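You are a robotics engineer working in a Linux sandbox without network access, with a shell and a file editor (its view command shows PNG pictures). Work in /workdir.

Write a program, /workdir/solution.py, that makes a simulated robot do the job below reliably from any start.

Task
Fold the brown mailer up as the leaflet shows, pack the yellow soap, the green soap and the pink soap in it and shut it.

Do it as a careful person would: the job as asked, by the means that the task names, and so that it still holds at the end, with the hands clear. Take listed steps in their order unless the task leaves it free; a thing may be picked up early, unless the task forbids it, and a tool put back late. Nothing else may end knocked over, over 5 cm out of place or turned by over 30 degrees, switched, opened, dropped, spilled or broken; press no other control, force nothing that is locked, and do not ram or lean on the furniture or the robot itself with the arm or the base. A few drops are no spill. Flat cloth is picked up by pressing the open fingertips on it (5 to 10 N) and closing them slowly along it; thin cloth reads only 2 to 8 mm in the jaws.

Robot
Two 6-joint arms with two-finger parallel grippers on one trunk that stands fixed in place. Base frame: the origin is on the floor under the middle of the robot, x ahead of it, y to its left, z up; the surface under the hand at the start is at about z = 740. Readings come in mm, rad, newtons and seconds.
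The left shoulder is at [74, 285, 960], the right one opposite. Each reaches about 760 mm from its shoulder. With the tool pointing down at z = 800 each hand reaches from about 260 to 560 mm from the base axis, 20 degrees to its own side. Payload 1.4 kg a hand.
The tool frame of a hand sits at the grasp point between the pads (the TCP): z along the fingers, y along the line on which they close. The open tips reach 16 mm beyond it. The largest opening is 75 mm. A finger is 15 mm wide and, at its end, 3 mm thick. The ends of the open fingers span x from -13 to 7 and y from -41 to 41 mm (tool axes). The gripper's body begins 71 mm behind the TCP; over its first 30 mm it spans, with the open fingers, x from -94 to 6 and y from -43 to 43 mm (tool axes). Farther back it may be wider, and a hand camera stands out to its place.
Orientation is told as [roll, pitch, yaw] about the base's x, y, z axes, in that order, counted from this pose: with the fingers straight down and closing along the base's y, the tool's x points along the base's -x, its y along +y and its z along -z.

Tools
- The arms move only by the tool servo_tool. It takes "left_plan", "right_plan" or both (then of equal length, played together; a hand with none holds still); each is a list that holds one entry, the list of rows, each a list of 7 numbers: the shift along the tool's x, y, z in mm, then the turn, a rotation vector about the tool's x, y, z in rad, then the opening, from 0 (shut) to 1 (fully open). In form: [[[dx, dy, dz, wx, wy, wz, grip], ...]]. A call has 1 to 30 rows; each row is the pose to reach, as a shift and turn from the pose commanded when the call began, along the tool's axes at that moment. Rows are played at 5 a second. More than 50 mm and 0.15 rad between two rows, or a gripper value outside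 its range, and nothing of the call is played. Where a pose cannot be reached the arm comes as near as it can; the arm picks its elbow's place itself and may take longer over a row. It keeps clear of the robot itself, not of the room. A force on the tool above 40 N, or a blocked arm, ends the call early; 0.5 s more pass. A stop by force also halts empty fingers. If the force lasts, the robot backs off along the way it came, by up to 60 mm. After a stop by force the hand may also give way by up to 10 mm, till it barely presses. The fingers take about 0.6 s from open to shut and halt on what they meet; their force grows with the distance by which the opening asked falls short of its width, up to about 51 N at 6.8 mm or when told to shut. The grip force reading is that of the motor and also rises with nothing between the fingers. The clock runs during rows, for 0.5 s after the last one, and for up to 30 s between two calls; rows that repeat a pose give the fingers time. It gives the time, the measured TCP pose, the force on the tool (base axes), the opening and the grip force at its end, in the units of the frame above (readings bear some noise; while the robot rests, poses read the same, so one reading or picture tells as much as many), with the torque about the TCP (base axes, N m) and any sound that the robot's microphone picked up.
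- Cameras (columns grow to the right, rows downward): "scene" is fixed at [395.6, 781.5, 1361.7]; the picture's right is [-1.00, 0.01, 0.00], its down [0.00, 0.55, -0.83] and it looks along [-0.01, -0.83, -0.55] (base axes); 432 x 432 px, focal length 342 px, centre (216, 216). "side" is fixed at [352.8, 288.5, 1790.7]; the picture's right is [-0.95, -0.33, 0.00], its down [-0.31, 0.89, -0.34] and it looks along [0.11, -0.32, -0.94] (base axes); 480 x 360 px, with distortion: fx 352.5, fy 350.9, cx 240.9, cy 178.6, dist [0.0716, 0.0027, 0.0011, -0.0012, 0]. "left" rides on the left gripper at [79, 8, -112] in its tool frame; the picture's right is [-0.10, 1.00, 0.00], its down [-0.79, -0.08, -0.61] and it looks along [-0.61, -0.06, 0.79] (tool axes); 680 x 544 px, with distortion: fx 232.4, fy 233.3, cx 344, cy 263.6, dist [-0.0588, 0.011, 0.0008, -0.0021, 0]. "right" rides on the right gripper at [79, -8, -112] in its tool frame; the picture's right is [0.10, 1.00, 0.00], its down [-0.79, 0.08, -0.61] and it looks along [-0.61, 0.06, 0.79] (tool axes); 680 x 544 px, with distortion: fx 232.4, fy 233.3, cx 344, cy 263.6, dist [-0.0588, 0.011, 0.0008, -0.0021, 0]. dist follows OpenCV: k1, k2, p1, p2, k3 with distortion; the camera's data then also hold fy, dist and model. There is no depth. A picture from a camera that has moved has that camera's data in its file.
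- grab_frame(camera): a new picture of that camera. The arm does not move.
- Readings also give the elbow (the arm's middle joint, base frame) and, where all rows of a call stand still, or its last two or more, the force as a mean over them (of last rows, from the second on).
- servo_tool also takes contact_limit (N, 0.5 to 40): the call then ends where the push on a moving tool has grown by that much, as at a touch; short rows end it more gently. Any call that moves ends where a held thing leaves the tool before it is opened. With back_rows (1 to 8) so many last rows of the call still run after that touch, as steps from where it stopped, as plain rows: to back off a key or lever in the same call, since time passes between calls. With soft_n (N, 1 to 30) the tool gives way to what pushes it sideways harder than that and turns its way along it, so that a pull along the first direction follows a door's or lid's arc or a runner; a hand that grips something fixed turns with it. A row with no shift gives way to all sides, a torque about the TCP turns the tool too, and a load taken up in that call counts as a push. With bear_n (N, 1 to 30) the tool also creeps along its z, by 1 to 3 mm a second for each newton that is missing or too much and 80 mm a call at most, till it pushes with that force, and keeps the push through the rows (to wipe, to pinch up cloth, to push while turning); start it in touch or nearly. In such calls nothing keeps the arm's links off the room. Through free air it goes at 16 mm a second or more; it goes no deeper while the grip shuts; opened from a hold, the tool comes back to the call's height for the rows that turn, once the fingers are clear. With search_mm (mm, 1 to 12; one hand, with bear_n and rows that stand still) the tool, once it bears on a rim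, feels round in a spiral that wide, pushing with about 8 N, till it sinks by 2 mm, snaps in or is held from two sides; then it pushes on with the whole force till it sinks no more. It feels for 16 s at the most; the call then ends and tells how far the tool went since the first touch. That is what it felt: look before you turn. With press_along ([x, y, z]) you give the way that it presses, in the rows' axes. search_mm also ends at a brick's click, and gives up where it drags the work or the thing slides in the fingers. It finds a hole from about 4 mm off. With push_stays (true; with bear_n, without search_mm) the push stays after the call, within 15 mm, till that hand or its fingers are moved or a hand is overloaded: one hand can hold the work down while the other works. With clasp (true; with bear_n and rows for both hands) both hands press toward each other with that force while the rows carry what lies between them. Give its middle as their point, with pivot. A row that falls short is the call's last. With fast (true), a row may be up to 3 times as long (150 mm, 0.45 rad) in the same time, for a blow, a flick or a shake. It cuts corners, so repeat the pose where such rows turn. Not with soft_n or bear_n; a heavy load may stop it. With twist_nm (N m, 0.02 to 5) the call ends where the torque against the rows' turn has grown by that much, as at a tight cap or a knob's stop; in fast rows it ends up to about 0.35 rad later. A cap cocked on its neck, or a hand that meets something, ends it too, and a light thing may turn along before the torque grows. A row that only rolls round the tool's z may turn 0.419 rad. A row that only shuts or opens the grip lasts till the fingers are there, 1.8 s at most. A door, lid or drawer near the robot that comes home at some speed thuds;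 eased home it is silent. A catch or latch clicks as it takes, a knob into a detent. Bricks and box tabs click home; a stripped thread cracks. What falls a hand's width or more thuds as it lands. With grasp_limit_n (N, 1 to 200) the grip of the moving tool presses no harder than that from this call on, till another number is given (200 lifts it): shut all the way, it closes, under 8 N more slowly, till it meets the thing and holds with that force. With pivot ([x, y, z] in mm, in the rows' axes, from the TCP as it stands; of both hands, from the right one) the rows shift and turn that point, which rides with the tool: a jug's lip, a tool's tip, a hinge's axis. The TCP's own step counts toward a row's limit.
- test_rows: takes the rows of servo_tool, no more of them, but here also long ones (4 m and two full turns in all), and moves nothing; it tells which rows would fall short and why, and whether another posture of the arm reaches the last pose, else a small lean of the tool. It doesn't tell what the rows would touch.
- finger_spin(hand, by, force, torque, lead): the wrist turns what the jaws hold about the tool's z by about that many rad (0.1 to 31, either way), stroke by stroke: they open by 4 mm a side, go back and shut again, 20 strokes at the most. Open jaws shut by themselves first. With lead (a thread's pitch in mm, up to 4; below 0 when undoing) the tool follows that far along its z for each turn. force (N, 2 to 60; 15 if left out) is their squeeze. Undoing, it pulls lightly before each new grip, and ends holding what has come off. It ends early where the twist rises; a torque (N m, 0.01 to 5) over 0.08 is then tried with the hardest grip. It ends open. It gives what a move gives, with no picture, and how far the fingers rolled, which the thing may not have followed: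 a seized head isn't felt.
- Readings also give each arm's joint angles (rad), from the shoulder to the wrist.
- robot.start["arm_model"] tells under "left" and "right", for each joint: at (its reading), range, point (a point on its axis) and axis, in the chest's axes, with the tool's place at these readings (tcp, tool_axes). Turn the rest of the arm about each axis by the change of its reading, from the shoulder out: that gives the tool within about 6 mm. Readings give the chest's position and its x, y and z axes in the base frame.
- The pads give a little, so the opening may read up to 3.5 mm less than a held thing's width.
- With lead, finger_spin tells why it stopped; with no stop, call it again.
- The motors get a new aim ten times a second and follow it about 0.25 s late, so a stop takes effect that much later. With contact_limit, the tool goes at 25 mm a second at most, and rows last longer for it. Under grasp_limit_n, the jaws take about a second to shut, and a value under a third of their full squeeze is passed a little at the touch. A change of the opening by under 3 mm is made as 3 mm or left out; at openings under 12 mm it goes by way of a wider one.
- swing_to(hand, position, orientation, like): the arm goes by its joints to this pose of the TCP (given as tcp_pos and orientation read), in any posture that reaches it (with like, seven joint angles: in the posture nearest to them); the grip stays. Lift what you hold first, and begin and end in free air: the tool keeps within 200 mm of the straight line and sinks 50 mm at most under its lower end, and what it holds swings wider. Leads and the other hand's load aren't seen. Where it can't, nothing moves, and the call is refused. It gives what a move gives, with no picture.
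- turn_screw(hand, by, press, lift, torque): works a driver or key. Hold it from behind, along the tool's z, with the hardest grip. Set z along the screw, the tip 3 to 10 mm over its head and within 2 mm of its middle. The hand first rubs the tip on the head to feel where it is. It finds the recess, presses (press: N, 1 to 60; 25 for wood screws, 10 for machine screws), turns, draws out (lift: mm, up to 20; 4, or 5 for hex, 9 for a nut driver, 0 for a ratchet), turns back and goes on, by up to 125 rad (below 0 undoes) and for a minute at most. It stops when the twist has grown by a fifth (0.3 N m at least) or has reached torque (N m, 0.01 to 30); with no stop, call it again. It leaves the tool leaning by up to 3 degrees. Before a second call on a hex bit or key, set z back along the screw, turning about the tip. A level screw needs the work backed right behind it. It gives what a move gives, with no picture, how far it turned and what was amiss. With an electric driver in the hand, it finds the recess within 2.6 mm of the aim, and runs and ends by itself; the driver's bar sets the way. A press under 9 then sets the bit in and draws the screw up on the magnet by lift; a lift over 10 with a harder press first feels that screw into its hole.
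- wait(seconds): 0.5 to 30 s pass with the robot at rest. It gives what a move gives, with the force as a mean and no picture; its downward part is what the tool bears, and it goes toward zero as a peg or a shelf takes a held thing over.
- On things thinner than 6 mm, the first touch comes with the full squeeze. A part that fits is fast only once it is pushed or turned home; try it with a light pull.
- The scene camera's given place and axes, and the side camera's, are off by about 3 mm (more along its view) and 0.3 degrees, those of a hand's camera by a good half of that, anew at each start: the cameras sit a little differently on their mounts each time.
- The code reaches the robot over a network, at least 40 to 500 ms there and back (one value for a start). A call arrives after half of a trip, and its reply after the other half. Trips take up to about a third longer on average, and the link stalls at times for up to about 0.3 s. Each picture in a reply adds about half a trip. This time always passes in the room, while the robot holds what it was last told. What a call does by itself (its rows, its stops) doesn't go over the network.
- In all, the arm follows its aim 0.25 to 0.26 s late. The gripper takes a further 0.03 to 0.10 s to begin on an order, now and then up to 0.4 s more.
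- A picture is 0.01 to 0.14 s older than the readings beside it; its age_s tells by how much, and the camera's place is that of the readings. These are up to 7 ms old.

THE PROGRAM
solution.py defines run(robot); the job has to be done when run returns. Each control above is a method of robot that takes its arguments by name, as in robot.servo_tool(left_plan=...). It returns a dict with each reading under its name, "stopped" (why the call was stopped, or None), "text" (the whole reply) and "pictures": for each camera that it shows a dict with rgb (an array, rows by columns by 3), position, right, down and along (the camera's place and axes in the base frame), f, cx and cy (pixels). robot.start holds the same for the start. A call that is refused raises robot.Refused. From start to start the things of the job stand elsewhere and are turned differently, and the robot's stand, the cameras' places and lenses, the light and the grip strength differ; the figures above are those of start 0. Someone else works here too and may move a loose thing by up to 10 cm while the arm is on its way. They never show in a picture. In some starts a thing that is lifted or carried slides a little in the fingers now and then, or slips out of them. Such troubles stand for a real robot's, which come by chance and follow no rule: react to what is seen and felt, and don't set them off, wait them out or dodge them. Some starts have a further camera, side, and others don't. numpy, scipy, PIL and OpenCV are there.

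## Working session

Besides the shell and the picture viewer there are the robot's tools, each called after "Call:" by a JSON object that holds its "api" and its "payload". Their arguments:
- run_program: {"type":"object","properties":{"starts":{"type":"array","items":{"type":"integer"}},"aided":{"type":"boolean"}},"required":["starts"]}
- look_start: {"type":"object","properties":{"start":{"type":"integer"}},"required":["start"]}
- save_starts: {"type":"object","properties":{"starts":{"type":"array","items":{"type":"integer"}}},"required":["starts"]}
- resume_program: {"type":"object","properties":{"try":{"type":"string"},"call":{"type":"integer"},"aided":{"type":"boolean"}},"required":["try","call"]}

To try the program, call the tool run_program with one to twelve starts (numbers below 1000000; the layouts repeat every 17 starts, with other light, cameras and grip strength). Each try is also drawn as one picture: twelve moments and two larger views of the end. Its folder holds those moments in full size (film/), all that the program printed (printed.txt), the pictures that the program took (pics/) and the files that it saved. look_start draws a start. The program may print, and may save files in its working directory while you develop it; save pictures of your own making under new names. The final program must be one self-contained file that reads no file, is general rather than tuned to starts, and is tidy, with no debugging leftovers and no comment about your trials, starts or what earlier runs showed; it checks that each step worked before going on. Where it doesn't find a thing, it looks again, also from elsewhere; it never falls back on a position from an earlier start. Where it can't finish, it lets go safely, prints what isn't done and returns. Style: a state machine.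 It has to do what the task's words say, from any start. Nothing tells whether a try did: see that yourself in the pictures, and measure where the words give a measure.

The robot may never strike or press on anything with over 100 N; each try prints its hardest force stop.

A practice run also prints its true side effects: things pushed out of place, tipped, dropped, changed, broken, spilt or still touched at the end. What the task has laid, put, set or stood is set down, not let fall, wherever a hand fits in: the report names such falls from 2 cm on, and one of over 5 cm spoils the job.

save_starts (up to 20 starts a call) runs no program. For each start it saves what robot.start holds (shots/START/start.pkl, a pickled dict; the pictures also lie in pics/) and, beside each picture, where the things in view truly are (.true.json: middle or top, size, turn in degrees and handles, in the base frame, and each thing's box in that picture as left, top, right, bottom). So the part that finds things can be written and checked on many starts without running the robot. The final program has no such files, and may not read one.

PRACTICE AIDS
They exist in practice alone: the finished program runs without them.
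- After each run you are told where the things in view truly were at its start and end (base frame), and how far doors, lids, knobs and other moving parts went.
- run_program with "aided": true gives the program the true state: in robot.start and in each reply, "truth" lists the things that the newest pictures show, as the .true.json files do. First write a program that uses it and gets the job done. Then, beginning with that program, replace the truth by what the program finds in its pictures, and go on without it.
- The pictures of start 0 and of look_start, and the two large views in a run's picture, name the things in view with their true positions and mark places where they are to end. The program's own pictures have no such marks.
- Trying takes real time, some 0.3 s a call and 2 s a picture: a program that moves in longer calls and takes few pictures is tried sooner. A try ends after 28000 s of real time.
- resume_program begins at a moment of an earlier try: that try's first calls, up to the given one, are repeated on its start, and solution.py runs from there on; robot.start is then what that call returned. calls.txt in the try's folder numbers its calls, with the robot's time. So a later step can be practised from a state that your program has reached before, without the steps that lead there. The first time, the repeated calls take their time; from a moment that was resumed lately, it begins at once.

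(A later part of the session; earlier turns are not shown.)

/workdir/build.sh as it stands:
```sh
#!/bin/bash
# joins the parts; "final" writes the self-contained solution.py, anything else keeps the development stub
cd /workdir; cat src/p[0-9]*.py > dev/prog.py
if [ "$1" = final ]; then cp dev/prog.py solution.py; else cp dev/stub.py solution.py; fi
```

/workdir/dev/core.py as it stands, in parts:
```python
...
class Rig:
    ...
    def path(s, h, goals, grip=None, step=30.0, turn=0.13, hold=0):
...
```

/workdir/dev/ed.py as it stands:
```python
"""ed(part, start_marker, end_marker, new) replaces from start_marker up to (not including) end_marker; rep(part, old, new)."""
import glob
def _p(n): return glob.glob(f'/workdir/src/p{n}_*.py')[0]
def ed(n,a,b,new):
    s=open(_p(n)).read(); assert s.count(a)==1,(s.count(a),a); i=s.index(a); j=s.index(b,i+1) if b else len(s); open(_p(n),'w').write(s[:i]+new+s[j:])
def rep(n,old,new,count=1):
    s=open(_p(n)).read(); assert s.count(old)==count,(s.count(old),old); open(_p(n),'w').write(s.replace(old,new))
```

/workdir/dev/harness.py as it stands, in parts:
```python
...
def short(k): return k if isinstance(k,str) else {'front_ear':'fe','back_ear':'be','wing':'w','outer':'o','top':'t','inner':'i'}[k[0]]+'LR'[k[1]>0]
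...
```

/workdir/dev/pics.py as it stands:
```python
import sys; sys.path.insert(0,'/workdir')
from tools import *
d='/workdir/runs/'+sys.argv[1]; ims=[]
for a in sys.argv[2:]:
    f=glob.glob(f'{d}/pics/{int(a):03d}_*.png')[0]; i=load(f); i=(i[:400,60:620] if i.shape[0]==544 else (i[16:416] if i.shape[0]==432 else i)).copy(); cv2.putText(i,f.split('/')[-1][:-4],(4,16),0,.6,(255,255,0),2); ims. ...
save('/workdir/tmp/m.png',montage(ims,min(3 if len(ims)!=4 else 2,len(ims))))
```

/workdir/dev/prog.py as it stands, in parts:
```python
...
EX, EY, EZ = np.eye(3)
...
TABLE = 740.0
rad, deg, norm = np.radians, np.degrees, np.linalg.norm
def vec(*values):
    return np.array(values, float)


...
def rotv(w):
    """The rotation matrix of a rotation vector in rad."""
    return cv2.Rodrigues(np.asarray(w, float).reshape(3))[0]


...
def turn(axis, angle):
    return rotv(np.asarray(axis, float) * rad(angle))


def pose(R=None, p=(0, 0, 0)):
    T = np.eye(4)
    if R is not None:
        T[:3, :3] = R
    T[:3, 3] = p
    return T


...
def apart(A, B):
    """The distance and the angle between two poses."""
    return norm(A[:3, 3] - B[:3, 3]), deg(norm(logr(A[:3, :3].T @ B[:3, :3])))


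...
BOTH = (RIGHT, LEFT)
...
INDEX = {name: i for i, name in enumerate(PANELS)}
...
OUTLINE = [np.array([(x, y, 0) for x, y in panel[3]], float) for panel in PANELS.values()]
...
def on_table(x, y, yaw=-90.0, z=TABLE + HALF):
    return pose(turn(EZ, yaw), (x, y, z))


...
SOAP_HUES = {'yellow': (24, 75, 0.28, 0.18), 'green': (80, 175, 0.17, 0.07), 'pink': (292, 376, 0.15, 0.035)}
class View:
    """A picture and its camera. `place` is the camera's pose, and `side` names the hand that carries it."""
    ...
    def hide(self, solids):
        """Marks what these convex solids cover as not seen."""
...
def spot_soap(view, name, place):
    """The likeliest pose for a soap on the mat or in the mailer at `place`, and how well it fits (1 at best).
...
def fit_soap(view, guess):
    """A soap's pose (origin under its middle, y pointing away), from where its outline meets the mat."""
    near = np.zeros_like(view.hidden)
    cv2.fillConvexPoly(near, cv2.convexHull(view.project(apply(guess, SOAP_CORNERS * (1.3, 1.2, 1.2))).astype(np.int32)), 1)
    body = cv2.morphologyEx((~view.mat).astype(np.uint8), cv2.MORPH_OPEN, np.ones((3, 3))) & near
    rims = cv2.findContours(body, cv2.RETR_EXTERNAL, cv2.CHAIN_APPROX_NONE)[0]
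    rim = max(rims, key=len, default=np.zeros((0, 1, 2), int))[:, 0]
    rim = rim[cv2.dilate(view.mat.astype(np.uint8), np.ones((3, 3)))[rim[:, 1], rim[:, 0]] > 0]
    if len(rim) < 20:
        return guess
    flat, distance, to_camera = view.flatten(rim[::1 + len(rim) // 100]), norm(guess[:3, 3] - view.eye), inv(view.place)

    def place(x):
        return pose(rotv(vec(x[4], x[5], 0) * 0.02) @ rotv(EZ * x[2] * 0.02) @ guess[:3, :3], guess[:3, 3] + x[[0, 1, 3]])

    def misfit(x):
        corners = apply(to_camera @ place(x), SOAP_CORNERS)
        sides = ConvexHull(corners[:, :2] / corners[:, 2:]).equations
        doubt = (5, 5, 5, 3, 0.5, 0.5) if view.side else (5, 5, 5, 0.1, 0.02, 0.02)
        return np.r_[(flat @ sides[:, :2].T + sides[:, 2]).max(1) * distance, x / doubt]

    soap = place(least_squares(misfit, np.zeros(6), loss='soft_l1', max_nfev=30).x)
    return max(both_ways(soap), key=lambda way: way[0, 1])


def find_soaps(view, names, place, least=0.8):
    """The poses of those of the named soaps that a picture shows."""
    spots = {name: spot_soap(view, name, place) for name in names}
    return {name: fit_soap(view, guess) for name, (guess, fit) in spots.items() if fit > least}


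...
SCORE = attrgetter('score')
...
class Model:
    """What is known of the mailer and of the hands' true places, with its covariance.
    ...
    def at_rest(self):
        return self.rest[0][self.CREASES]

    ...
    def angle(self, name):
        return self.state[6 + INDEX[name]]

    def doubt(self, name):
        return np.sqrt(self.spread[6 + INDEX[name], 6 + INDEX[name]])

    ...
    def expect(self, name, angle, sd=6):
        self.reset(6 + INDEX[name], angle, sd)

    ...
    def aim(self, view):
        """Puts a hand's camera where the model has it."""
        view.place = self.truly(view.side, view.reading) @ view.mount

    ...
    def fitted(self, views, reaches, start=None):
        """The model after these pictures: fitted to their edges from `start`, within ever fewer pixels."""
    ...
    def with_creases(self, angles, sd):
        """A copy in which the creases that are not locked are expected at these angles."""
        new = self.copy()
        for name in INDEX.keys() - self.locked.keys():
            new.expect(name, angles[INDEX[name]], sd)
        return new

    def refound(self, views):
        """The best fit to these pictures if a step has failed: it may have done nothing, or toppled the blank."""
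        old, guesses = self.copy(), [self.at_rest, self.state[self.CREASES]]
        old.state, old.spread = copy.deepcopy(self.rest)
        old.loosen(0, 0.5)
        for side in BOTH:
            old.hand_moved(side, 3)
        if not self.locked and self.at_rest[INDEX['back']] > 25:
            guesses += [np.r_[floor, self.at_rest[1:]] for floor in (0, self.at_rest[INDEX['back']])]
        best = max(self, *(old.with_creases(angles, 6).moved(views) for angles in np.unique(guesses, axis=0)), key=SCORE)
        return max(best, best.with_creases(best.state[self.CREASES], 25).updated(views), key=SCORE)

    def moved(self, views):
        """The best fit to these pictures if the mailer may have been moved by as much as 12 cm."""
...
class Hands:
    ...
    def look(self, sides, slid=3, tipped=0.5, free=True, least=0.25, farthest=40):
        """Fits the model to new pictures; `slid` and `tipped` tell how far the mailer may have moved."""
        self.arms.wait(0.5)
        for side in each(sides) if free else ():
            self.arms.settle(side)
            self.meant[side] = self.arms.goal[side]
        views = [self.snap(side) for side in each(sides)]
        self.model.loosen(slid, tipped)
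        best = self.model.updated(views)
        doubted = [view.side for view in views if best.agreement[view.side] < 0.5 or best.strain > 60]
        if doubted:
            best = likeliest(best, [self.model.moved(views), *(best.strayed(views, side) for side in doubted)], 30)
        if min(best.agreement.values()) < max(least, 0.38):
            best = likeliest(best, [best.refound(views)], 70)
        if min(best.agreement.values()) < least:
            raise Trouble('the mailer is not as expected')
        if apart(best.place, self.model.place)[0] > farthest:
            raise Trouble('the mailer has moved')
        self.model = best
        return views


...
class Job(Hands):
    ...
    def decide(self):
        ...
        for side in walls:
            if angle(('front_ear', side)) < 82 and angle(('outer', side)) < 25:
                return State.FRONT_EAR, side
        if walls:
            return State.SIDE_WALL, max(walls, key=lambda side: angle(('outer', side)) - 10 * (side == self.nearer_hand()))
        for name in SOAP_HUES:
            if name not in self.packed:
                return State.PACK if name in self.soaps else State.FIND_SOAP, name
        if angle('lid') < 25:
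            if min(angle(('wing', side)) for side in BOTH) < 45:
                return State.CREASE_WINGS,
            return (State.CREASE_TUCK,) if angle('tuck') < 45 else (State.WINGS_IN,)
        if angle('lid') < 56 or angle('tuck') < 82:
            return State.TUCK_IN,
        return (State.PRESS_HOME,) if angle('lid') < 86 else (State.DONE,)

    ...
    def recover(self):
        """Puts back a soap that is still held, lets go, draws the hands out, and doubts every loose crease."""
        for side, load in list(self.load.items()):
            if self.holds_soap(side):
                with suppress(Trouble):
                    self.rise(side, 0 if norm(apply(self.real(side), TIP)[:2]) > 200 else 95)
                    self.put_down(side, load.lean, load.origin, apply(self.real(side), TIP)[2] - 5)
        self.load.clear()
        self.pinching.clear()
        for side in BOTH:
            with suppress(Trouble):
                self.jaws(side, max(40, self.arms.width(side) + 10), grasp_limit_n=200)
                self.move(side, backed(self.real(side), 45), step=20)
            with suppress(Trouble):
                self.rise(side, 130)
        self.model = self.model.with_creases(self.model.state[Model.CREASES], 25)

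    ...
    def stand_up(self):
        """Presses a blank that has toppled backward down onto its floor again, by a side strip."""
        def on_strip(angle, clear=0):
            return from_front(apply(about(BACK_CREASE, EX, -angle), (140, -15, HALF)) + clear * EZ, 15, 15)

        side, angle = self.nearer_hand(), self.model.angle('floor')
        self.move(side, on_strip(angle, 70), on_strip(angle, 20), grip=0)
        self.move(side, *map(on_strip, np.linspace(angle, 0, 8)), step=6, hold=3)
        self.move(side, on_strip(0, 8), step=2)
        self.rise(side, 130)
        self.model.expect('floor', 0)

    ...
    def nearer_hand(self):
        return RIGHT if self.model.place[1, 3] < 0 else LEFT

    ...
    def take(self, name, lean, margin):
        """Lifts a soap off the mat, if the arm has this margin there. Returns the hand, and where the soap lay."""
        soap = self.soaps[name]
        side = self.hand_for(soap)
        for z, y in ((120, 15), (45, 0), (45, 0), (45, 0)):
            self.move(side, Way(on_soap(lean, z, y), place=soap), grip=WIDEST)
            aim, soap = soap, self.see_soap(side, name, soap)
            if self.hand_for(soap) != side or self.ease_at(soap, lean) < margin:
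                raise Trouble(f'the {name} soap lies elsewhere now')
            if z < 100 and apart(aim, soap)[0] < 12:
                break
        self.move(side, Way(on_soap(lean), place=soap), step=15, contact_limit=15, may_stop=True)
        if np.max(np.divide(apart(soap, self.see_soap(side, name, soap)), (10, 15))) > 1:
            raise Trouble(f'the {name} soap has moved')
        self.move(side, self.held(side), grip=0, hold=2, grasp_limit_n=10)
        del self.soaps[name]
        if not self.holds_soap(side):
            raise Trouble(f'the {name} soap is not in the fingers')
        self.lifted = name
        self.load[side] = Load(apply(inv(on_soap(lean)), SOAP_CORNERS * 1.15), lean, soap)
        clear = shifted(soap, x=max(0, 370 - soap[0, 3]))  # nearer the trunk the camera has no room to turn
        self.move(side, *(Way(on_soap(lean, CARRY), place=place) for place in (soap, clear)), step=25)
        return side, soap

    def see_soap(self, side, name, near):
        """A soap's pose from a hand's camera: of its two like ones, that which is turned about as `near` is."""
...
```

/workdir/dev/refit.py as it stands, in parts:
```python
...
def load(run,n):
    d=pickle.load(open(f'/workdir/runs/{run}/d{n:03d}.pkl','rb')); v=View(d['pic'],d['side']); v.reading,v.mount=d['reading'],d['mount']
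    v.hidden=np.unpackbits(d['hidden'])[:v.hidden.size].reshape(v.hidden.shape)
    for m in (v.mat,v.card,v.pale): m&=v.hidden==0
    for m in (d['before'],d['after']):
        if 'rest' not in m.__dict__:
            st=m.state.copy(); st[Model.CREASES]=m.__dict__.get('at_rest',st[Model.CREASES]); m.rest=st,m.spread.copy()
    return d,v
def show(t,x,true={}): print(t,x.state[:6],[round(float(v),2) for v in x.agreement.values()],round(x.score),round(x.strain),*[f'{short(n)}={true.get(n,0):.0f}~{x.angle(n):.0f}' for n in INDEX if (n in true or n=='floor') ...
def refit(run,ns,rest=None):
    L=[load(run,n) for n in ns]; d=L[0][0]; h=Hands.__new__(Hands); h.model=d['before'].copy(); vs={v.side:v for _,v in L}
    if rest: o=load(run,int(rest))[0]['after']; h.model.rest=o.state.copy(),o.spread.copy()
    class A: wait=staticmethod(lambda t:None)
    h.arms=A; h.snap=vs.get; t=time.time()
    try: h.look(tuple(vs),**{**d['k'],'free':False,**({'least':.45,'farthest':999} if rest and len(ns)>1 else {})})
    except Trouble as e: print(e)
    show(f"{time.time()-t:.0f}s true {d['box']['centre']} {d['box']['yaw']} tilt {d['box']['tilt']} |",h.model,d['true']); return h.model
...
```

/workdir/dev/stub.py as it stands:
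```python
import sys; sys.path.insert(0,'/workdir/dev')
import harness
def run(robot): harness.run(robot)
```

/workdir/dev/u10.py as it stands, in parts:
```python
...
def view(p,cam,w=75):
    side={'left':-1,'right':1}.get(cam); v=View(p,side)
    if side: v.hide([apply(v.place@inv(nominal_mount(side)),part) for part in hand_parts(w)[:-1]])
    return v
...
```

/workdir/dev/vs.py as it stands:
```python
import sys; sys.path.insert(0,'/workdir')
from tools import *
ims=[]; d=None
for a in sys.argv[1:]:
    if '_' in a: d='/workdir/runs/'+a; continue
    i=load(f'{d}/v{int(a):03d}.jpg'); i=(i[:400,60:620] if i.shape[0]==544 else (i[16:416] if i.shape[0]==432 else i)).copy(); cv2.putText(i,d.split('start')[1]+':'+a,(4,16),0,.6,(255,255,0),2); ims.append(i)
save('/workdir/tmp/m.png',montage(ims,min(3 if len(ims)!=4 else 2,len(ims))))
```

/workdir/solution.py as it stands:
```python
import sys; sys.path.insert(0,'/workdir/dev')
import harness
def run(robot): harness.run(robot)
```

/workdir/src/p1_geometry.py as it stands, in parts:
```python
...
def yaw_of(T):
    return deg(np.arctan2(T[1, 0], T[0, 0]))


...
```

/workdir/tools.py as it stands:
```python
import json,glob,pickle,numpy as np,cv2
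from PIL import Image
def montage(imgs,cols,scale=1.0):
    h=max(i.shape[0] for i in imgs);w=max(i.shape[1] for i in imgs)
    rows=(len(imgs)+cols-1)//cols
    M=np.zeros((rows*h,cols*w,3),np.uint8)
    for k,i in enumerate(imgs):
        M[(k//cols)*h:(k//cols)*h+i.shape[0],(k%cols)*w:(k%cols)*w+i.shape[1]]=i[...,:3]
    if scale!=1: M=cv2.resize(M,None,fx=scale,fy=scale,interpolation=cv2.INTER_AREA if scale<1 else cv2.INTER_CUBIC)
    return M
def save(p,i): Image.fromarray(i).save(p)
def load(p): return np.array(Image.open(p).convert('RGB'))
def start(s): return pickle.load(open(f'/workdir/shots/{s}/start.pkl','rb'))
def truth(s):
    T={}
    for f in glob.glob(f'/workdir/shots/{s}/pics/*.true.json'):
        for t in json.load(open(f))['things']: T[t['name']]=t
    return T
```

```bash
cd /workdir; python3 dev/pics.py 122_start1031 63 66 70 74 101 104; cat src/p5_poses.py | sed -n 1,200p
```

```text
# ------------------------------------------------------------------------------------------- poses
# All are for the right hand, in the mailer's frame: x is outward, y away from the robot, z up.

HOME = 388.0, 0.0  # where both arms reach all round the mailer
CARRY = 30  # how high a soap is carried over the mat
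FLOOR_EDGE = vec(98.3, 0, -HALF)
BACK_CREASE = vec(0, WALL_Y, 0)


def from_front(point, inward=0, away=0, at=TIP):
    """Fingers down and closing along x, the camera on the robot's side; the tips lean inward and away."""
    R = turn(EY, inward) @ turn(EX, away)
    return tool(vec(*point), R @ -EZ, R @ -EY, at)


def from_side(point, inward=0, away=0, at=TIP):
    """Fingers down and closing along y, the camera on the outer side; the tips lean inward and away."""
    R = turn(EX, away) @ turn(EY, inward)
    return tool(vec(*point), R @ -EZ, R @ EX, at)


READY = from_front((160, -25, 170), 28, 8)
LOOKOUTS = [shifted(READY, *shift) for shift in ((0, 0, 30), (50, -40, 50), (-20, 40, 40), (70, 30, 20))]


def at_back_ear(out, z, lean, push=0, lift=0):
    """The outer fingertip at a back ear, `out` from the middle, pushing outward and upward."""
    pad = vec(1.5, -15, 18)
    return Way(from_front((out, 76, z), lean, at=pad), 30, vec(push, 0, lift), pad)


def at_front_wall(out, z, lean, push=0, lift=0, grip=30):
    """The same at the front wall."""
    pad = vec(5.5, grip / 2, 17.5)
    return Way(from_side((32, -out, z), np.interp(out, (35, 65), (30, 20)), lean, pad), grip, vec(0, -push, lift), pad)


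def on_back_ear(angle, away, out, along):
    """A grip on a standing back ear while the back wall is at this angle."""
    return from_front(apply(about(BACK_CREASE, EX, angle), (EAR_X, WALL_Y + along, out)), 0, away)


def on_front_wall(angle, clear=0):
    reach = 39 + clear
    return from_side((65 + clear * sin(22), -WALL_Y - reach * cos(angle), reach * sin(angle)), 22, 90 - angle)


def at_front_ear(angle, force=0, z=38):
    """The shut fingers' side against the outer face of a standing front ear."""
    along, inward = vec(cos(angle), sin(angle), 0), vec(-sin(angle), cos(angle), 0)
    corner = vec(-5.5, np.interp(angle, (60, 110), (14, -5.3)), 0)
    return Way(from_front(vec(EAR_X, -WALL_Y, z) + 33 * along - HALF * inward - corner), force=force * inward)


def roller(spot, inward=0, away=28, grip=0, y=-8):
    """The inner fingertip at (x, z), where it rolls a side wall."""
    return Way(from_front((spot[0], y, spot[1]), inward, away, (1.5, grip / 2, 17)), grip)


def under_strip(outer, top, inner, along):
    """The place (x, z) on the outer face of the inner wall when a side strip's creases have these angles."""
    a, b, c = np.cumsum((outer, top, inner))
    return vec(98.3 + 63 * cos(a) + 6.8 * cos(b) + along * cos(c) + 2.5 * sin(c),
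               63 * sin(a) + 6.8 * sin(b) + along * sin(c) - 2.5 * cos(c))


OVER_WALL = roller(under_strip(90, 25, 62, 40), 27, grip=60)


def behind_wall(angle, out=0, up=0):
    """The outer fingertip behind an outer wall at this angle, and the inner one above the curled strip."""
    lean = np.interp(angle, (70, 85), (45, 35))
    outer = vec(98.3 + 50 * cos(angle) + 3 * sin(angle) + out, 50 * sin(angle) - 3 * cos(angle) + up)
    return roller(outer + WIDEST * vec(-cos(lean), sin(lean)), lean, 20, WIDEST)


def on_soap(away, z=0, y=0):
    """A grip across a soap, in the soap's frame."""
    return from_front((0, y - 13 * away / 27, 2 + z), 0, away, (6.5, 0, 16.5))


def lid_frame(lid):
    """Axes on the lid's crease: z along the lid, y out of its printed face."""
    return pose(turn(EX, lid), (0, WALL_Y, WALL_HEIGHT))


def tuck_frame(lid, tuck):
    return lid_frame(lid) @ pose(turn(EX, tuck), (0, 0, LID_LENGTH))


def on_wing(wing, lid=0):
    return lid_frame(lid) @ pose(turn(EZ, -wing), (86.5, 0, 0)) @ from_side((27, 0, 58), 48)


def on_tuck(lid, tuck):
    return tuck_frame(lid, tuck) @ from_side((50, 0, 26), 45)


def across(a, b, z, at):
    """The Way that has one fingertip at a and the other at b, with the fingers about along z."""
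    y = unit(b - a)
    z = unit(z - (z @ y) * y)
    return Way(tool((a + b) / 2, z, np.cross(y, z), at), norm(b - a))


def round_wing(lid, tuck, x, out, along, clear):
    """The outer fingertip beside a wing, the inner one `clear` above the tuck."""
    outer, inner = apply(lid_frame(lid), (x, -out, along)), apply(tuck_frame(lid, tuck), (x - 33, HALF + clear, 17))
    return across(outer, inner, vec(-0.6, sin(0.6 * lid + 5), -cos(0.6 * lid + 5)), (2, 0, 16.5))


def on_lid(lid, along, x=0, clear=0):
    return apply(lid_frame(lid), (x, HALF + clear, along))


def poke(point, inward, away):
    """The shut fingertips at a point."""
    return Way(from_side(point, inward, away, (4, 0, 17.5)), 0)


def fork(y, z, away, grip, press=0):
    """The front fingertip at (y, z), where it draws the tuck in; the other one may press on the lid."""
    return Way(from_side((4, y, z), 25, away, (5, grip / 2, 16.5)), grip, -press * vec(0, 0.4, 1))
```

View /workdir/tmp/m.png

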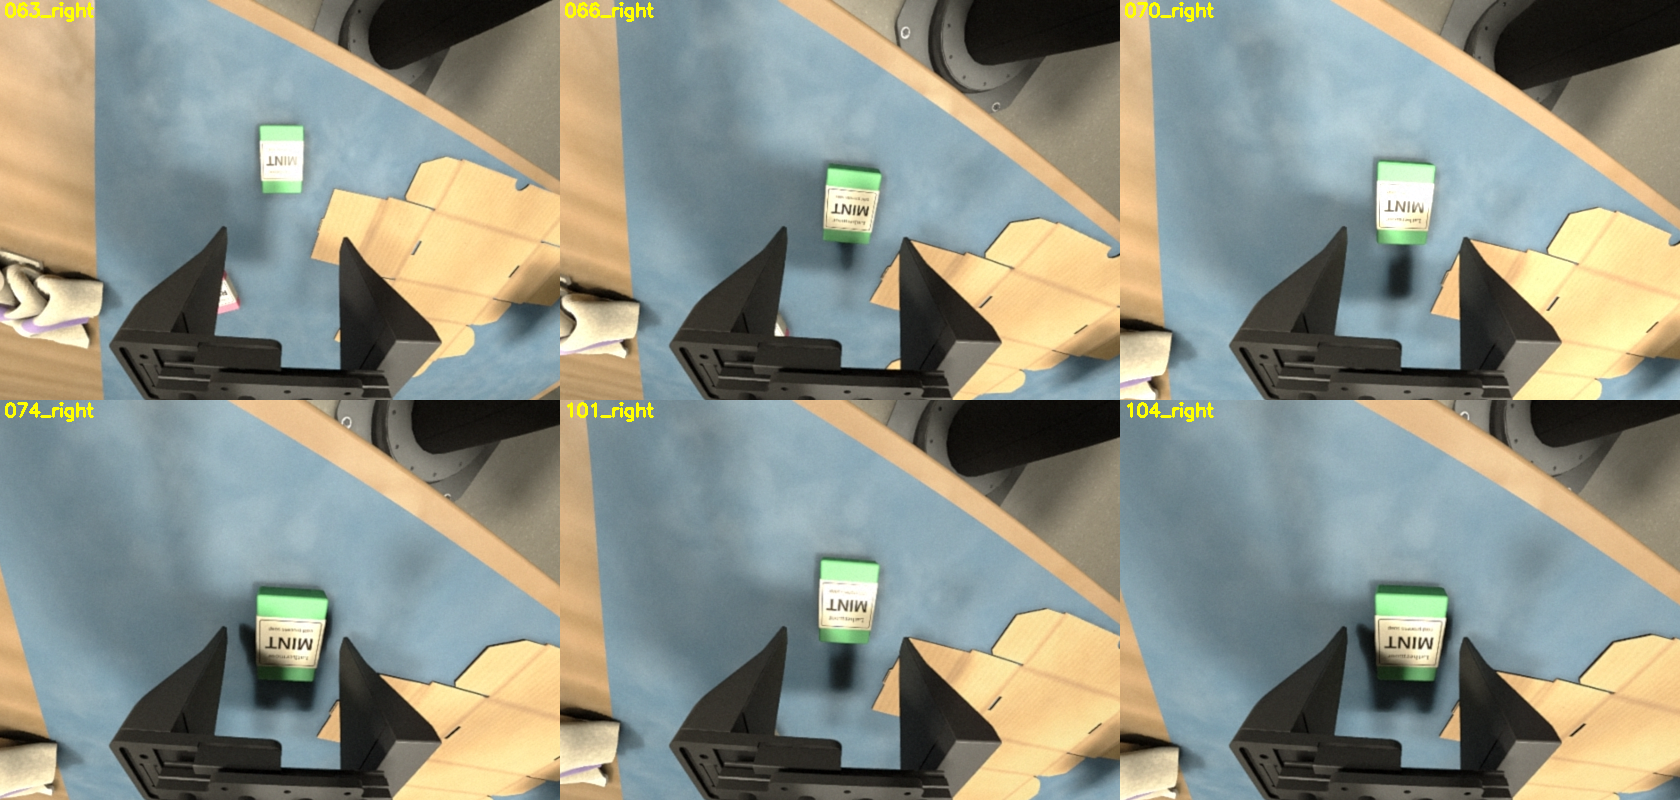

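```bash
cd /workdir; cat > /tmp/s1.py <<'E'
import sys,json,glob; sys.path.insert(0,'/workdir/dev')
from harness import *
from PIL import Image
run=sys.argv[1]; name=sys.argv[2]
for a in sys.argv[3:]:
    f=glob.glob(f'/workdir/runs/{run}/pics/{int(a):03d}_*.png')[0]; j=json.load(open(f[:-4]+'.json')); 
    j['rgb']=np.array(Image.open(f).convert('RGB'))
    v=View(j,1 if 'right' in f else -1)
    g,fit=spot_soap(v,name,on_table(900,0)); s=fit_soap(v,g)
    print(a,np.round(v.eye),round(fit,2),np.round(g[:3,3]),np.round(s[:3,3],1),round(yaw_of(s)))
E
python3 /tmp/s1.py 122_start1031 green 63 66 70 74 94 97 101 104; cat runs/122_start1031/pics/074_right.json | head -c 700; grep -n "def apart" -A6 src/p1_geometry.py
```

```text
63 [ 358. -263. 1000.] 1.0 [ 393. -251.  740.] [ 390.4 -251.6  754.4] -71
66 [ 314. -281.  932.] 1.0 [ 390. -245.  740.] [ 390.2 -246.4  746.7] -72
70 [ 341. -274.  928.] 1.0 [ 390. -248.  740.] [ 385.2 -249.1  749.4] -72
74 [ 310. -276.  881.] 1.0 [ 387. -245.  740.] [ 389.9 -244.2  742.6] -70
94 [ 349. -266.  996.] 1.0 [ 393. -251.  740.] [ 390.  -250.9  753.4] -70
97 [ 312. -280.  931.] 1.0 [ 390. -245.  740.] [ 391.1 -246.9  745.8] -72
101 [ 333. -275.  924.] 1.0 [ 387. -248.  740.] [ 385.5 -248.5  748.9] -73
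104 [ 311. -275.  878.] 1.0 [ 387. -245.  740.] [ 389.2 -245.3  743.1] -71
{"position": [310.2, -275.9, 880.8], "right": [-0.3979, 0.9164, -0.0423], "down": [0.6966, 0.3319, 0.636], "along": [0.5969, 0.2236, -0.7705], "f": 232.4, "cx": 344.0, "cy": 263.6, "fy": 233.3, "dist": [-0.0588, 0.011, 0.0008, -0.0021, 0], "model": "radial", "age_s": 0.05}96:def apart(A, B):
97-    """The distance and the angle between two poses."""
98-    return norm(A[:3, 3] - B[:3, 3]), deg(norm(logr(A[:3, :3].T @ B[:3, :3])))
99-
100-
101-def yaw_of(T):
102-    return deg(np.arctan2(T[1, 0], T[0, 0]))
```

```bash
cd /workdir; sed -i 's/round(yaw_of(s)))/round(yaw_of(s)),np.round(deg(s[:2,2]),1))/' /tmp/s1.py; python3 /tmp/s1.py 122_start1031 green 63 66 70 74 94 97 101 104; ls runs/120_start1020/pics/*.true.json 2>/dev/null | head -2; cat dev/harness.py | head -150
```

```text
63 [ 358. -263. 1000.] 1.0 [ 393. -251.  740.] [ 390.4 -251.6  754.4] -71 [-0.2 -0. ]
66 [ 314. -281.  932.] 1.0 [ 390. -245.  740.] [ 390.2 -246.4  746.7] -72 [ 5.7 -0. ]
70 [ 341. -274.  928.] 1.0 [ 390. -248.  740.] [ 385.2 -249.1  749.4] -72 [-0.  0.]
74 [ 310. -276.  881.] 1.0 [ 387. -245.  740.] [ 389.9 -244.2  742.6] -70 [0.5 0.2]
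94 [ 349. -266.  996.] 1.0 [ 393. -251.  740.] [ 390.  -250.9  753.4] -70 [-0.2 -0. ]
97 [ 312. -280.  931.] 1.0 [ 390. -245.  740.] [ 391.1 -246.9  745.8] -72 [ 2.6 -0. ]
101 [ 333. -275.  924.] 1.0 [ 387. -248.  740.] [ 385.5 -248.5  748.9] -73 [ 0.1 -0.1]
104 [ 311. -275.  878.] 1.0 [ 387. -245.  740.] [ 389.2 -245.3  743.1] -71 [0.3 0.1]
"""Development wrapper: logs, dumps and resumes."""
import sys,os,pickle,json,time,traceback; sys.path[:0]=['/workdir/dev']
import numpy as np, prog
from prog import *
from PIL import Image
np.set_printoptions(precision=1,suppress=True,linewidth=200)
TN={'front wall':'front','back wall':'back','lid':'lid','tuck flap':'tuck'}
for s_,k_ in (('left',-1),('right',1)):
    for a_,b_ in (('front ear','front_ear'),('back ear','back_ear'),('lid wing','wing'),('outer wall','outer'),('wall top','top'),('inner wall','inner')): TN[s_+' '+a_]=(b_,k_)
def short(k): return k if isinstance(k,str) else {'front_ear':'fe','back_ear':'be','wing':'w','outer':'o','top':'t','inner':'i'}[k[0]]+'LR'[k[1]>0]
def log(*a):
    with open('log.txt','a') as f: print(*a,file=f)
def overlay(v,m):
    m.aim(v); im=np.clip(v.colour,0,255).astype(np.uint8); e=find_edges(v,m.frames,m.shown,3)
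    for p,g in zip(e.pixel,(e.weight*(abs(e.offset)<=1.5)).max(1,initial=0)): im[int(round(p[1])),int(round(p[0]))]=(0,255,0) if g>.3 else (255,0,0)
    return im
class Spy:
    def __init__(s,robot): s.r=robot; s.start=robot.start; s.Refused=robot.Refused; s.n=0; s.truth={}; s.true={}
    def __getattr__(s,name):
        def f(**k):
            s.n+=1; r=getattr(s.r,name)(**k)
            if 'truth' in r:
                s.truth={t['name'].replace('brown mailer ',''):t for t in r['truth']}
                s.true={TN[n]:t['now'] for n,t in s.truth.items() if n in TN}
            for line in r['text'].split('\n'):
                if not line.startswith(('stops so','left_','right_','time_s','chest','taken','left joints allow','right joints allow')) or 'short' in line: log('     >',s.n,line[:190])
            return r
        return f
class Dev(Job):
    nv=0; fuse=-1; opts={}; mv=Counter()
    def ts(s,all=False):
        R=s.robot; m=R.truth.get('brown mailer'); out=''
        if m: out=f"box({m['centre'][0]:.0f},{m['centre'][1]:.0f},{m['yaw']:.0f})"+(f" tilt{m['tilt']}" if m['tilt'] else '')
        for n in INDEX:
            e=s.model.angle(n); t=R.true.get(n)
            if n=='floor': out+=f' floor~{e:.0f}'*int(abs(e)>1); continue
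            if t is None:
                if not R.true and abs(e)>3 and n not in s.model.locked: out+=f' {short(n)}~{e:.0f}'
            elif abs(e-t)>(7 if n in s.model.locked else 4): out+=f' {short(n)}={t:.0f}~{e:.0f}'
            elif n not in s.model.locked and abs(t)>3 and (all or abs(t-s.told.get(n,0))>3): out+=f' {short(n)}={t:.0f}'
            if t is not None: s.told[n]=t
        return out
    def snap(s,side):
        pic=s.picture(SIDE_NAME[side]); v=s.view_of(pic,side); v.pic=pic; s.shots.append(v); return v
    def look(s,sides,**k):
        s.shots=[]; before=s.model.copy(); goal=dict(s.arms.goal)
        try: return super().look(sides,**k)
        finally:
            m=s.model; txt=''
            for v in s.shots:
                Image.fromarray(overlay(v,m)).save(f'v{s.nv:03d}.jpg',quality=92); h=v.side
                pickle.dump(dict(pic=v.pic,side=h,reading=v.reading,mount=v.mount,hidden=np.packbits(v.hidden),before=before,after=m,k=k,true=s.robot.true,box=s.robot.truth.get('brown mailer')),open(f'd{s.nv:03d}.pkl','wb'))
                jump=np.linalg.norm(apply(inv(m.place)@m.truly(h,v.reading),TIP)-apply(inv(before.place)@before.truly(h,v.reading),TIP))
                txt+=f" v{s.nv} {'LR'[h>0]}{apply(s.real(h),TIP).round().astype(int)} lag{np.linalg.norm(v.reading[:3,3]-goal[h][:3,3]):.0f} jump{jump:.0f}"; s.nv+=1
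            log(f'  {sys._getframe(1).f_code.co_name[:14]}',txt,'ag'+'/'.join(f'{a*100:.0f}' for a in m.agreement.values())+f' st{m.strain:.0f}',s.ts(sys._getframe(1).f_code.co_name=='survey'))
    def move(s,sides,*w,**k):
        try:
            super().move(sides,*w,**k)
            key=f'{s.state}:{sys._getframe(1).f_code.co_name}'; s.mv[key]+=1
            if f'{key}:{s.mv[key]}' in s.opts.get('fail',()): raise Trouble('INJECTED '+key)
            s.fuse-=1
            if s.fuse==0 and not key.endswith('survey'): raise Trouble('INJECTED')
        finally:
            if s.state in s.opts.get('trace',()):
                h=each(sides)[0]; v=s.snap(h); Image.fromarray(np.clip(v.colour,0,255).astype(np.uint8)).save(f'v{s.nv:03d}.jpg',quality=92); s.nv+=1; F=lambda h:(s.model.place[:3,:3].T@s.arms.reply[SIDE_NAME[h]+'_wrist_force']*(h,1,1)).round().astype(int)
                log(f'     L{sys._getframe(1).f_lineno} v{s.nv-1}',*[f"{'LR'[h>0]}{apply(s.real(h),TIP).round().astype(int)} F{F(h)} w{s.arms.width(h):.0f}" for h in each(sides)],s.truestr())
    def jaws(s,h,g,**k):
        super().jaws(h,g,**k)
        if g==0: open('widths.txt','a').write(f"{s.state} {[s.arms.width(x) for x in each(h)]}\n")
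    def rise(s,h,*a):
        if s.state in('BACK_EAR','PRESS_HOME'): open('widths.txt','a').write(f'EMPTY {min(s.arms.width(x) for x in each(h))}\n')
        super().rise(h,*a)
    def truestr(s):
        R=s.robot; m=R.truth.get('brown mailer'); out=f"box({m['centre'][0]:.0f},{m['centre'][1]:.0f},{m['yaw']:.0f})"+(f" tilt{m['tilt']}" if m['tilt'] else '') if m else ''
        for n,t in R.true.items():
            if abs(t-s.told.get(n,0))>2: out+=f' {short(n)}={t:.0f}'; s.told[n]=t
        return out
    def carry_out(s,state,subject):
        d={k:v for k,v in s.__dict__.items() if k not in ('robot','shots')}; R=s.robot; s.arms.robot=None; s.tries[(state,*subject)]-=1
        pickle.dump(d,open(f's{R.n:03d}.pkl','wb')); s.arms.robot=R; s.tries[(state,*subject)]+=1; s.state=state.name
        log(f"== {state.name} {subject} call {R.n} t={s.arms.reply['time_s']:.0f}")
        if state.name in s.opts.get('stop',()) or sum(s.tries.values())>s.n0+s.opts.get('steps',999): raise SystemExit
        n=dict(BACK_EAR=12,BACK_WALL=9,FRONT_WALL=13,FRONT_EAR=9,SIDE_WALL=17,PACK=8,CREASE_WINGS=7,CREASE_TUCK=5,WINGS_IN=9,TUCK_IN=14,PRESS_HOME=3,CENTRE=5,MOVE_SOAP=9).get(state.name)
        s.fuse=np.random.default_rng().integers(2,int(1.5*n)) if n and s.opts.get('chaos') and s.tries[(state,*subject)]==1 and (s.opts['chaos']==1 or state.name in s.opts['chaos']) else -1
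        super().carry_out(state,subject)
    def note_trouble(s,state,trouble):
        log('  !! TROUBLE',repr(sys.exc_info()[1]),[f'{f.name}:{f.lineno}' for f in traceback.extract_tb(sys.exc_info()[2]) if f.filename.endswith('prog.py')][1:3])
        if s.opts.get('halt'): Image.fromarray(s.picture('scene')['rgb']).save(f'v{s.nv:03d}.jpg'); s.shots=[]; log('  ',s.truestr()); raise SystemExit
        super().note_trouble(state,trouble)
def run(robot):
    opts=json.load(open('/workdir/dev/opts.json')); R=Spy(robot); job=Dev.__new__(Dev); job.told={}; job.shots=[]; job.state=''
    if 'resume' in opts:
        job.__dict__.update(pickle.load(open(opts['resume'],'rb'))); job.robot=job.arms.robot=R; R.n=int(opts['resume'][-7:-4]); job.nv=0; job.told={}
        R.start=dict(pictures=dict.fromkeys(job.cams))
    else: job.__init__(R); job.cams=list(robot.start['pictures'])
    if not hasattr(job.model,'rest'): job.model.note_rest()
    job.__dict__.setdefault('pinching',set()); job.__dict__.setdefault('lifted',None)
    if 'resume' in opts: job.tries=Counter(); job.troubled=getattr(job,'troubled',False)
    spot=prog.spot_soap
    def spy(view,name,place):
        g,f=spot(view,name,place); t=R.truth.get(name+' soap'); d=norm(g[:2,3]-t['centre'][:2]) if t else 999; who=sys._getframe(2).f_code.co_name+sys._getframe(3).f_code.co_name
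        if (d>60 and f>.75) or (d<60 and f<.85 and ('see_soap' in who or in_mailer(place,g[:3,3]))): log(f'  ~ {name[0]}{f*100:.0f} off{d:.0f}'+('in' if in_mailer(place,g[:3,3]) else ''))
        return g,f
    prog.spot_soap=spy
    if 'fails' in opts: opts['fail']=opts['fails'].get(os.getcwd().split('start')[-1],opts['fails'].get(str(round(robot.start['right_tcp_pos'][0])),()))
    Dev.mv=Counter(); job.opts=opts; job.n0=sum(job.tries.values())
    try:
        if 'exp' in opts: __import__(opts['exp']).go(job)
        else: job.run(); log('END',job.decide())
    except SystemExit: log('stopped')
    except Exception: log(traceback.format_exc())
```

```bash
cd /workdir; cat > /tmp/e1.py <<'E'
import sys; sys.path.insert(0,'/workdir/dev')
from ed import *
rep(3,"""        return pose(rotv(vec(x[4], x[5], 0) * 0.02) @ rotv(EZ * x[2] * 0.02) @ guess[:3, :3], guess[:3, 3] + x[[0, 1, 3]])""",
"""        return pose(turn(EZ, x[3]) @ guess[:3, :3], guess[:3, 3] + x[:3])""")
rep(3,"""        doubt = (5, 5, 5, 3, 0.5, 0.5) if view.side else (5, 5, 5, 0.1, 0.02, 0.02)
""","""        doubt = (5, 5, 3 if view.side else 0.1, 6)
""")
rep(3,"np.zeros(6), loss='soft_l1'","np.zeros(4), loss='soft_l1'")
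E
python3 /tmp/e1.py; ./build.sh; python3 /tmp/s1.py 122_start1031 green 63 66 70 74 94 97 101 104
cat > /tmp/s2.py <<'E'
import sys,json,glob; sys.path.insert(0,'/workdir/dev')
from refit import *
for run in sys.argv[1:]:
    out=[]
    for n in (2,3,4,5):
        d,v=load(run,n); d['after'].aim(v); v.hide(map(apply,d['after'].frames,OUTLINE))
        for name,s in find_soaps(v,SOAP_HUES,d['after'].place).items(): out.append(f"{name[0]} d{norm(s[:3,3]-v.eye):.0f} z{s[2,3]-TABLE:.0f}")
    print(run,out)
E
OMP_NUM_THREADS=1 python3 /tmp/s2.py 120_start102{0,1,2,3,4,5,6,7}
```

```text
63 [ 358. -263. 1000.] 1.0 [ 393. -251.  740.] [ 390.4 -251.6  754.3] -71 [0. 0.]
66 [ 314. -281.  932.] 1.0 [ 390. -245.  740.] [ 391.5 -246.5  744.3] -71 [0. 0.]
70 [ 341. -274.  928.] 1.0 [ 390. -248.  740.] [ 385.2 -249.1  749.4] -72 [0. 0.]
74 [ 310. -276.  881.] 1.0 [ 387. -245.  740.] [ 390.1 -244.1  742.4] -70 [0. 0.]
94 [ 349. -266.  996.] 1.0 [ 393. -251.  740.] [ 390.  -250.9  753.3] -70 [0. 0.]
97 [ 312. -280.  931.] 1.0 [ 390. -245.  740.] [ 391.6 -247.   745. ] -72 [0. 0.]
101 [ 333. -275.  924.] 1.0 [ 387. -248.  740.] [ 385.5 -248.5  748.9] -73 [0. 0.]
104 [ 311. -275.  878.] 1.0 [ 387. -245.  740.] [ 389.3 -245.3  743. ] -71 [0. 0.]
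120_start1020 ['y d567 z5', 'g d316 z-4', 'p d384 z8', 'y d279 z9', 'g d644 z-3', 'p d642 z11', 'p d319 z1']
120_start1021 ['y d606 z0', 'g d303 z-4', 'p d345 z0', 'y d300 z4', 'g d654 z-16', 'p d658 z-1', 'y d605 z1', 'p d346 z-0', 'y d299 z5', 'g d682 z-9', 'p d655 z-1']
120_start1022 ['y d607 z-4', 'p d340 z-1', 'y d303 z3', 'g d674 z-14', 'p d652 z-2', 'y d264 z-2', 'p d512 z-0']
120_start1023 ['y d582 z4', 'p d334 z3', 'y d284 z8', 'g d658 z-5', 'p d664 z3']
120_start1024 ['y d627 z-4', 'g d294 z-3', 'p d307 z1', 'y d296 z-0', 'g d645 z-14', 'p d618 z-13']
120_start1025 ['y d605 z6', 'p d342 z7', 'p d318 z-0']
120_start1026 ['y d659 z-5', 'g d312 z-3', 'p d334 z1', 'g d682 z-18', 'p d643 z-5', 'p d265 z-1']
120_start1027 ['y d649 z-6', 'g d313 z-5', 'p d398 z-4', 'y d319 z1', 'g d632 z-9', 'p d682 z-0', 'y d642 z-4', 'g d323 z-5', 'p d397 z-4', 'y d318 z0', 'g d689 z-19', 'p d676 z2']
```

```bash
cd /workdir; cat > /tmp/e1.py <<'E'
import sys; sys.path.insert(0,'/workdir/dev')
from ed import *
rep(6,"""        if np.max(np.divide(apart(soap, self.see_soap(side, name, soap)), (10, 15))) > 1:
""","""        seen = self.see_soap(side, name, soap)
        if norm((seen - soap)[:2, 3]) > 12 or apart(seen, soap)[1] > 15:
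""")
rep(6,"self.model = self.model.with_creases(self.model.state[Model.CREASES], 25)","self.model = self.model.sprung_back()")
rep(3,'''    def refound(self, views):''','''    def sprung_back(self):
        """A doubtful copy in which what the hands were bending has been let go."""
        now = self.state[self.CREASES]
        return self.with_creases(np.clip(0.62 * (now - 12), np.minimum(self.at_rest, now), now), 25)

    def refound(self, views):''')
rep(6,"""        side, angle = self.nearer_hand(), self.model.angle('floor')
""","""        side, angle = min(BOTH, key=lambda side: self.model.angle(('outer', side))), self.model.angle('floor')
""")
rep(6,"""        if angle('lid') < 25:
""","""        if angle('lid') < 34:
""")
rep(6,"""if angle('lid') < 56 or angle('tuck') < 82:""","""if angle('lid') < (70 if angle('tuck') < 82 else 56):""")
E
python3 /tmp/e1.py; ./build.sh; grep -n -B12 -A10 "v77" runs/122_start1032/log.txt | cut -c1-250; cat > /tmp/s3.py <<'E'
import sys; sys.path.insert(0,'/workdir/dev')
import refit as R
old=R.load
def load(run,n):
    d,v=old(run,n); d['before']=d['before'].sprung_back(); return d,v
R.load=load
for a in sys.argv[2:]: R.refit(sys.argv[1],list(map(int,a.split(','))))
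E
OMP_NUM_THREADS=1 python3 /tmp/s3.py 122_start1032 77,78
```

```text
73-== FRONT_EAR [-1] call 302 t=710
74-  fold_front_ear  v68 R[ 82 -57  77] lag1 jump3 ag72 st7 box(391,20,-88) back=38 feL=82~-1
75-  fold_front_ear  v69 L[131 -81  72] lag2 jump3 ag79 st7 box(394,20,-88) front=91 feL=82~-3
76-  survey  v70 R[160 -36 171] lag1 jump2 v71 L[159 -20 170] lag2 jump3 ag79/77 st8 box(393,20,-88) feL=93 beL=90 feR=92 beR=90
77-== SIDE_WALL [1] call 321 t=752
78-  hold_back_wall  v72 L[96 64 72] lag2 jump2 ag76 st2 box(393,20,-88) front=88
79-  hold_back_wall  v73 L[96 37 39] lag4 jump3 ag60 st3 box(395,20,-88) back=84
80-  raise_flat_str  v74 R[252  -2  46] lag1 jump7 ag69 st3 box(395,20,-88)
81-  raise_flat_str  v75 R[168  -9  83] lag1 jump5 ag70 st2 box(397,20,-89) tilt1 oR=64 tR=6 iR=6
82-  roll_side_wall  v76 R[84 -7 61] lag2 jump2 ag74 st2 box(397,21,-89) oR=90 tR=70 iR=11
83-  !! TROUBLE Trouble('INJECTED') ['roll_side_wall:1749', 'click_home:1788']
84-== RECOVER [] call 351 t=814
85:  survey  v77 R[158 -27 169] lag1 jump4 v78 L[162 -26 170] lag0 jump5 ag79/73 st5 box(412,22,-91) tilt46 floor~45 front=86 feL=92 beL=92 tL=0~5 feR=89 beR=89 oR=51 tR=49~-21 iR=64~-22
86-== STAND_UP [] call 361 t=827
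87-  survey  v79 R[160 -26 169] lag1 jump0 v80 L[162 -25 169] lag2 jump0 ag79/73 st5 box(395,22,-91) feL=92 beL=92 tL=0~5 feR=89 beR=89 oR=51 tR=49~-21 iR=64~-22
88-  !! TROUBLE Trouble('the mailer is not as expected') ['survey:1415', 'look:1168']
89-== RECOVER [] call 369 t=871
90-  survey  v81 R[162 -23 169] lag1 jump3 v82 L[160 -23 170] lag1 jump2 ag56/71 st9 box(395,22,-91) feL=92 beL=92 tL=0~5 feR=89 beR=89 oR=51~96 tR=49~-53 iR=64~-64
91-== SIDE_WALL [1] call 379 t=914
92-  hold_back_wall  v83 L[93 59 73] lag1 jump2 ag66 st3 box(395,22,-91) back=46 tR=49~-48 iR=64~-69
93-  hold_back_wall  v84 L[95 39 38] lag4 jump2 ag57 st3 box(386,20,-92) back=84 iR=64~-78
94-  raise_flat_str  v85 R[249  -2  46] lag1 jump7 ag52 st9 box(386,20,-92) oR=51~101 tR=49~-34
95-  raise_flat_str  v86 R[154 -44  86] lag1 jump38 ag56 st27 box(402,12,-85) beL=83~88 oR=51~94 tR=49~-50 iR=64~-62
62s true [412.0, 22.0, 779.0] -91.0 tilt 46 | [399.2  19.4 741.5  -0.    0.  -89.9] [0.79, 0.73] 469 5 floor=0~45 tR=49~-21 iR=64~-22
```

```bash
cd /workdir; python3 dev/vs.py 122_start1032 77 78; cat > /tmp/s4.py <<'E'
import sys; sys.path.insert(0,'/workdir/dev')
from refit import *
L=[load('122_start1032',n) for n in (77,78)]; d=L[0][0]; vs=[v for _,v in L]
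m=d['after']; show('after',m,d['true']); b=d['before']; print({short(n):(round(b.angle(n)),round(b.doubt(n))) for n in INDEX})
m2=m.with_creases(m.state[m.CREASES],25); x=m2.fitted(vs,(10,6,4,3)); show('re',x,d['true'])
m2.expect(('top',1),49,25); m2.expect(('inner',1),64,25); x=m2.fitted(vs,(10,6,4,3)); show('true',x,d['true'])
E
OMP_NUM_THREADS=1 python3 /tmp/s4.py
```

```text
after [399.2  19.4 741.5  -0.    0.  -89.9] [0.79, 0.73] 469 5 floor=0~45 tR=49~-21 iR=64~-22
{'floor': (0, 25), 'front': (87, 25), 'back': (90, 25), 'lid': (-1, 25), 'tuck': (0, 25), 'feL': (90, 25), 'beL': (89, 25), 'wL': (-3, 25), 'oL': (0, 25), 'tL': (2, 25), 'iL': (-1, 25), 'feR': (92, 25), 'beR': (90, 25), 'wR': (-1, 25), 'oR': (90, 25), 'tR': (72, 25), 'iR': (100, 25)}
re [399.1  19.4 741.5  -0.    0.  -89.9] [0.79, 0.72] 470 0 floor=0~45 tR=49~-21 iR=64~-22
true [399.1  19.4 741.5  -0.    0.  -89.9] [0.81, 0.76] 523 0 floor=0~45 tL=0~7
```

View /workdir/tmp/m.png

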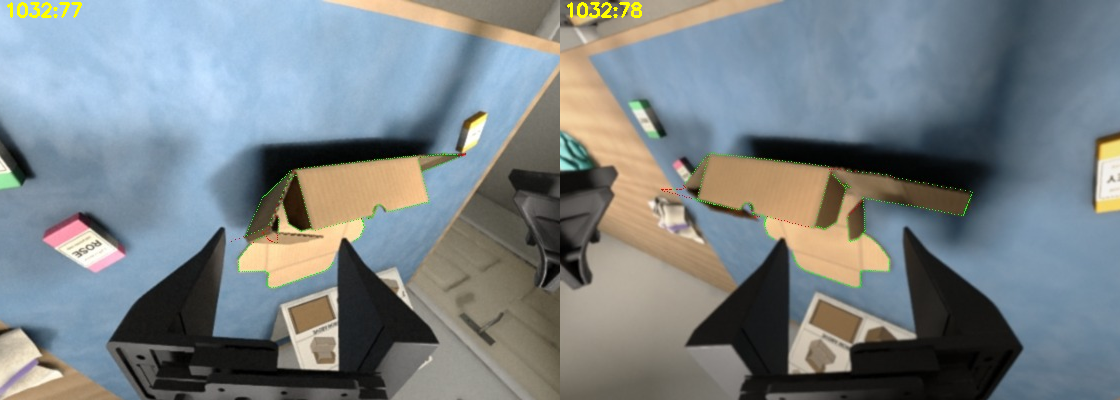

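```bash
cd /workdir; cat > /tmp/e1.py <<'E'
import sys; sys.path.insert(0,'/workdir/dev')
from ed import *
rep(3,"""            guesses += [np.r_[floor, self.at_rest[1:]] for floor in (0, self.at_rest[INDEX['back']])]
        best = max(self, *(old.with_creases(angles, 6).moved(views) for angles in np.unique(guesses, axis=0)), key=SCORE)
""","""            guesses = [np.r_[floor, angles[1:]] for angles in guesses for floor in (0, self.at_rest[INDEX['back']])]
        best = max((old.with_creases(angles, 6).moved(views) for angles in np.unique(guesses, axis=0)), key=SCORE)
""")
rep(4,"[best.refound(views)]","[self.model.refound(views)]")
E
python3 /tmp/e1.py; ./build.sh; OMP_NUM_THREADS=1 python3 /tmp/s3.py 122_start1032 77,78; grep -h -A1 "^== RECOVER" runs/122_*/log.txt | grep survey | awk '{print}' | cut -c1-200 | grep "floor\|tilt"
```

```text
65s true [412.0, 22.0, 779.0] -91.0 tilt 46 | [397.9  20.3 741.5  -0.    0.  -90. ] [0.82, 0.78] 532 1 floor=0~45 tL=0~8 iL=0~-6
  survey  v31 R[159 -25 169] lag1 jump5 v32 L[162 -15 167] lag3 jump6 ag57/51 st8 box(358,30,-88) tilt19 front=-0~34 feL=0~20 beL=90 feR=0~21 beR=86
  survey  v50 R[159 -24 170] lag1 jump1 v51 L[160 -25 169] lag1 jump2 ag49/51 st4 box(396,20,-91) tilt19 front=1~35 feL=0~12 beL=90 feR=0~22 beR=90
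  survey  v78 R[159 -21 171] lag2 jump4 v79 L[164 -22 168] lag2 jump5 ag83/83 st0 box(408,16,-90) tilt45 floor~44 front=82 feL=94 beL=90 tL=-0~5 feR=93 beR=90 tR=-0~5
  survey  v52 R[ 85 -52 170] lag1 jump80 v53 L[205  85 171] lag1 jump119 ag55/74 st0 box(388,-33,-66) tilt44 floor~44 front=86 feL=82~-25 beL=90 feR=92 beR=90 tR=-0~13 iR=0~-7
  survey  v77 R[158 -27 169] lag1 jump4 v78 L[162 -26 170] lag0 jump5 ag79/73 st5 box(412,22,-91) tilt46 floor~45 front=86 feL=92 beL=92 tL=0~5 feR=89 beR=89 oR=51 tR=49~-21 iR=64~-22
  survey  v87 R[153 -46 169] lag2 jump4 v88 L[163  -2 169] lag2 jump9 ag74/72 st6 box(415,16,-83) tilt46 floor~45 front=83 feL=90 beL=84 tL=0~6 feR=89 beR=83 oR=43~103 tR=50~-102 iR=59~-25
  survey  v95 R[158 -38 169] lag2 jump4 v96 L[160 -12 169] lag2 jump9 ag74/75 st0 box(409,20,-86) tilt45 floor~44 front=83 feL=90 beL=87 tL=0~8 iL=0~-6 feR=79 beR=83 oR=41~101 tR=50~-98 iR=62~-22
  survey  v103 R[157 -39 170] lag2 jump5 v104 L[161 -10 169] lag2 jump11 ag74/69 st2 box(408,18,-86) tilt45 floor~44 front=82 feL=90 beL=86 tL=0~8 iL=0~-6 feR=77 beR=83 oR=41~91 tR=50~-60 iR=62~-53
  survey  v37 R[160 -13 169] lag1 jump7 v38 L[162 -21 170] lag2 jump4 ag54/52 st8 box(356,4,-91) tilt19 front=-0~32 feL=0~20 beL=89 feR=-0~21 beR=90
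  survey  v31 R[160 -55 162] lag1 jump33 v32 L[160 -60 154] lag1 jump37 ag67/75 st40 box(358,34,-91) tilt15 feL=0~9 beL=90 iL=-0~6 feR=0~15 beR=90
  survey  v42 R[137  -6 169] lag2 jump33 v43 L[177 -83 167] lag1 jump63 ag84/85 st1 box(418,-10,-103) tilt36 floor~35 front=33 beL=90 beR=90
```

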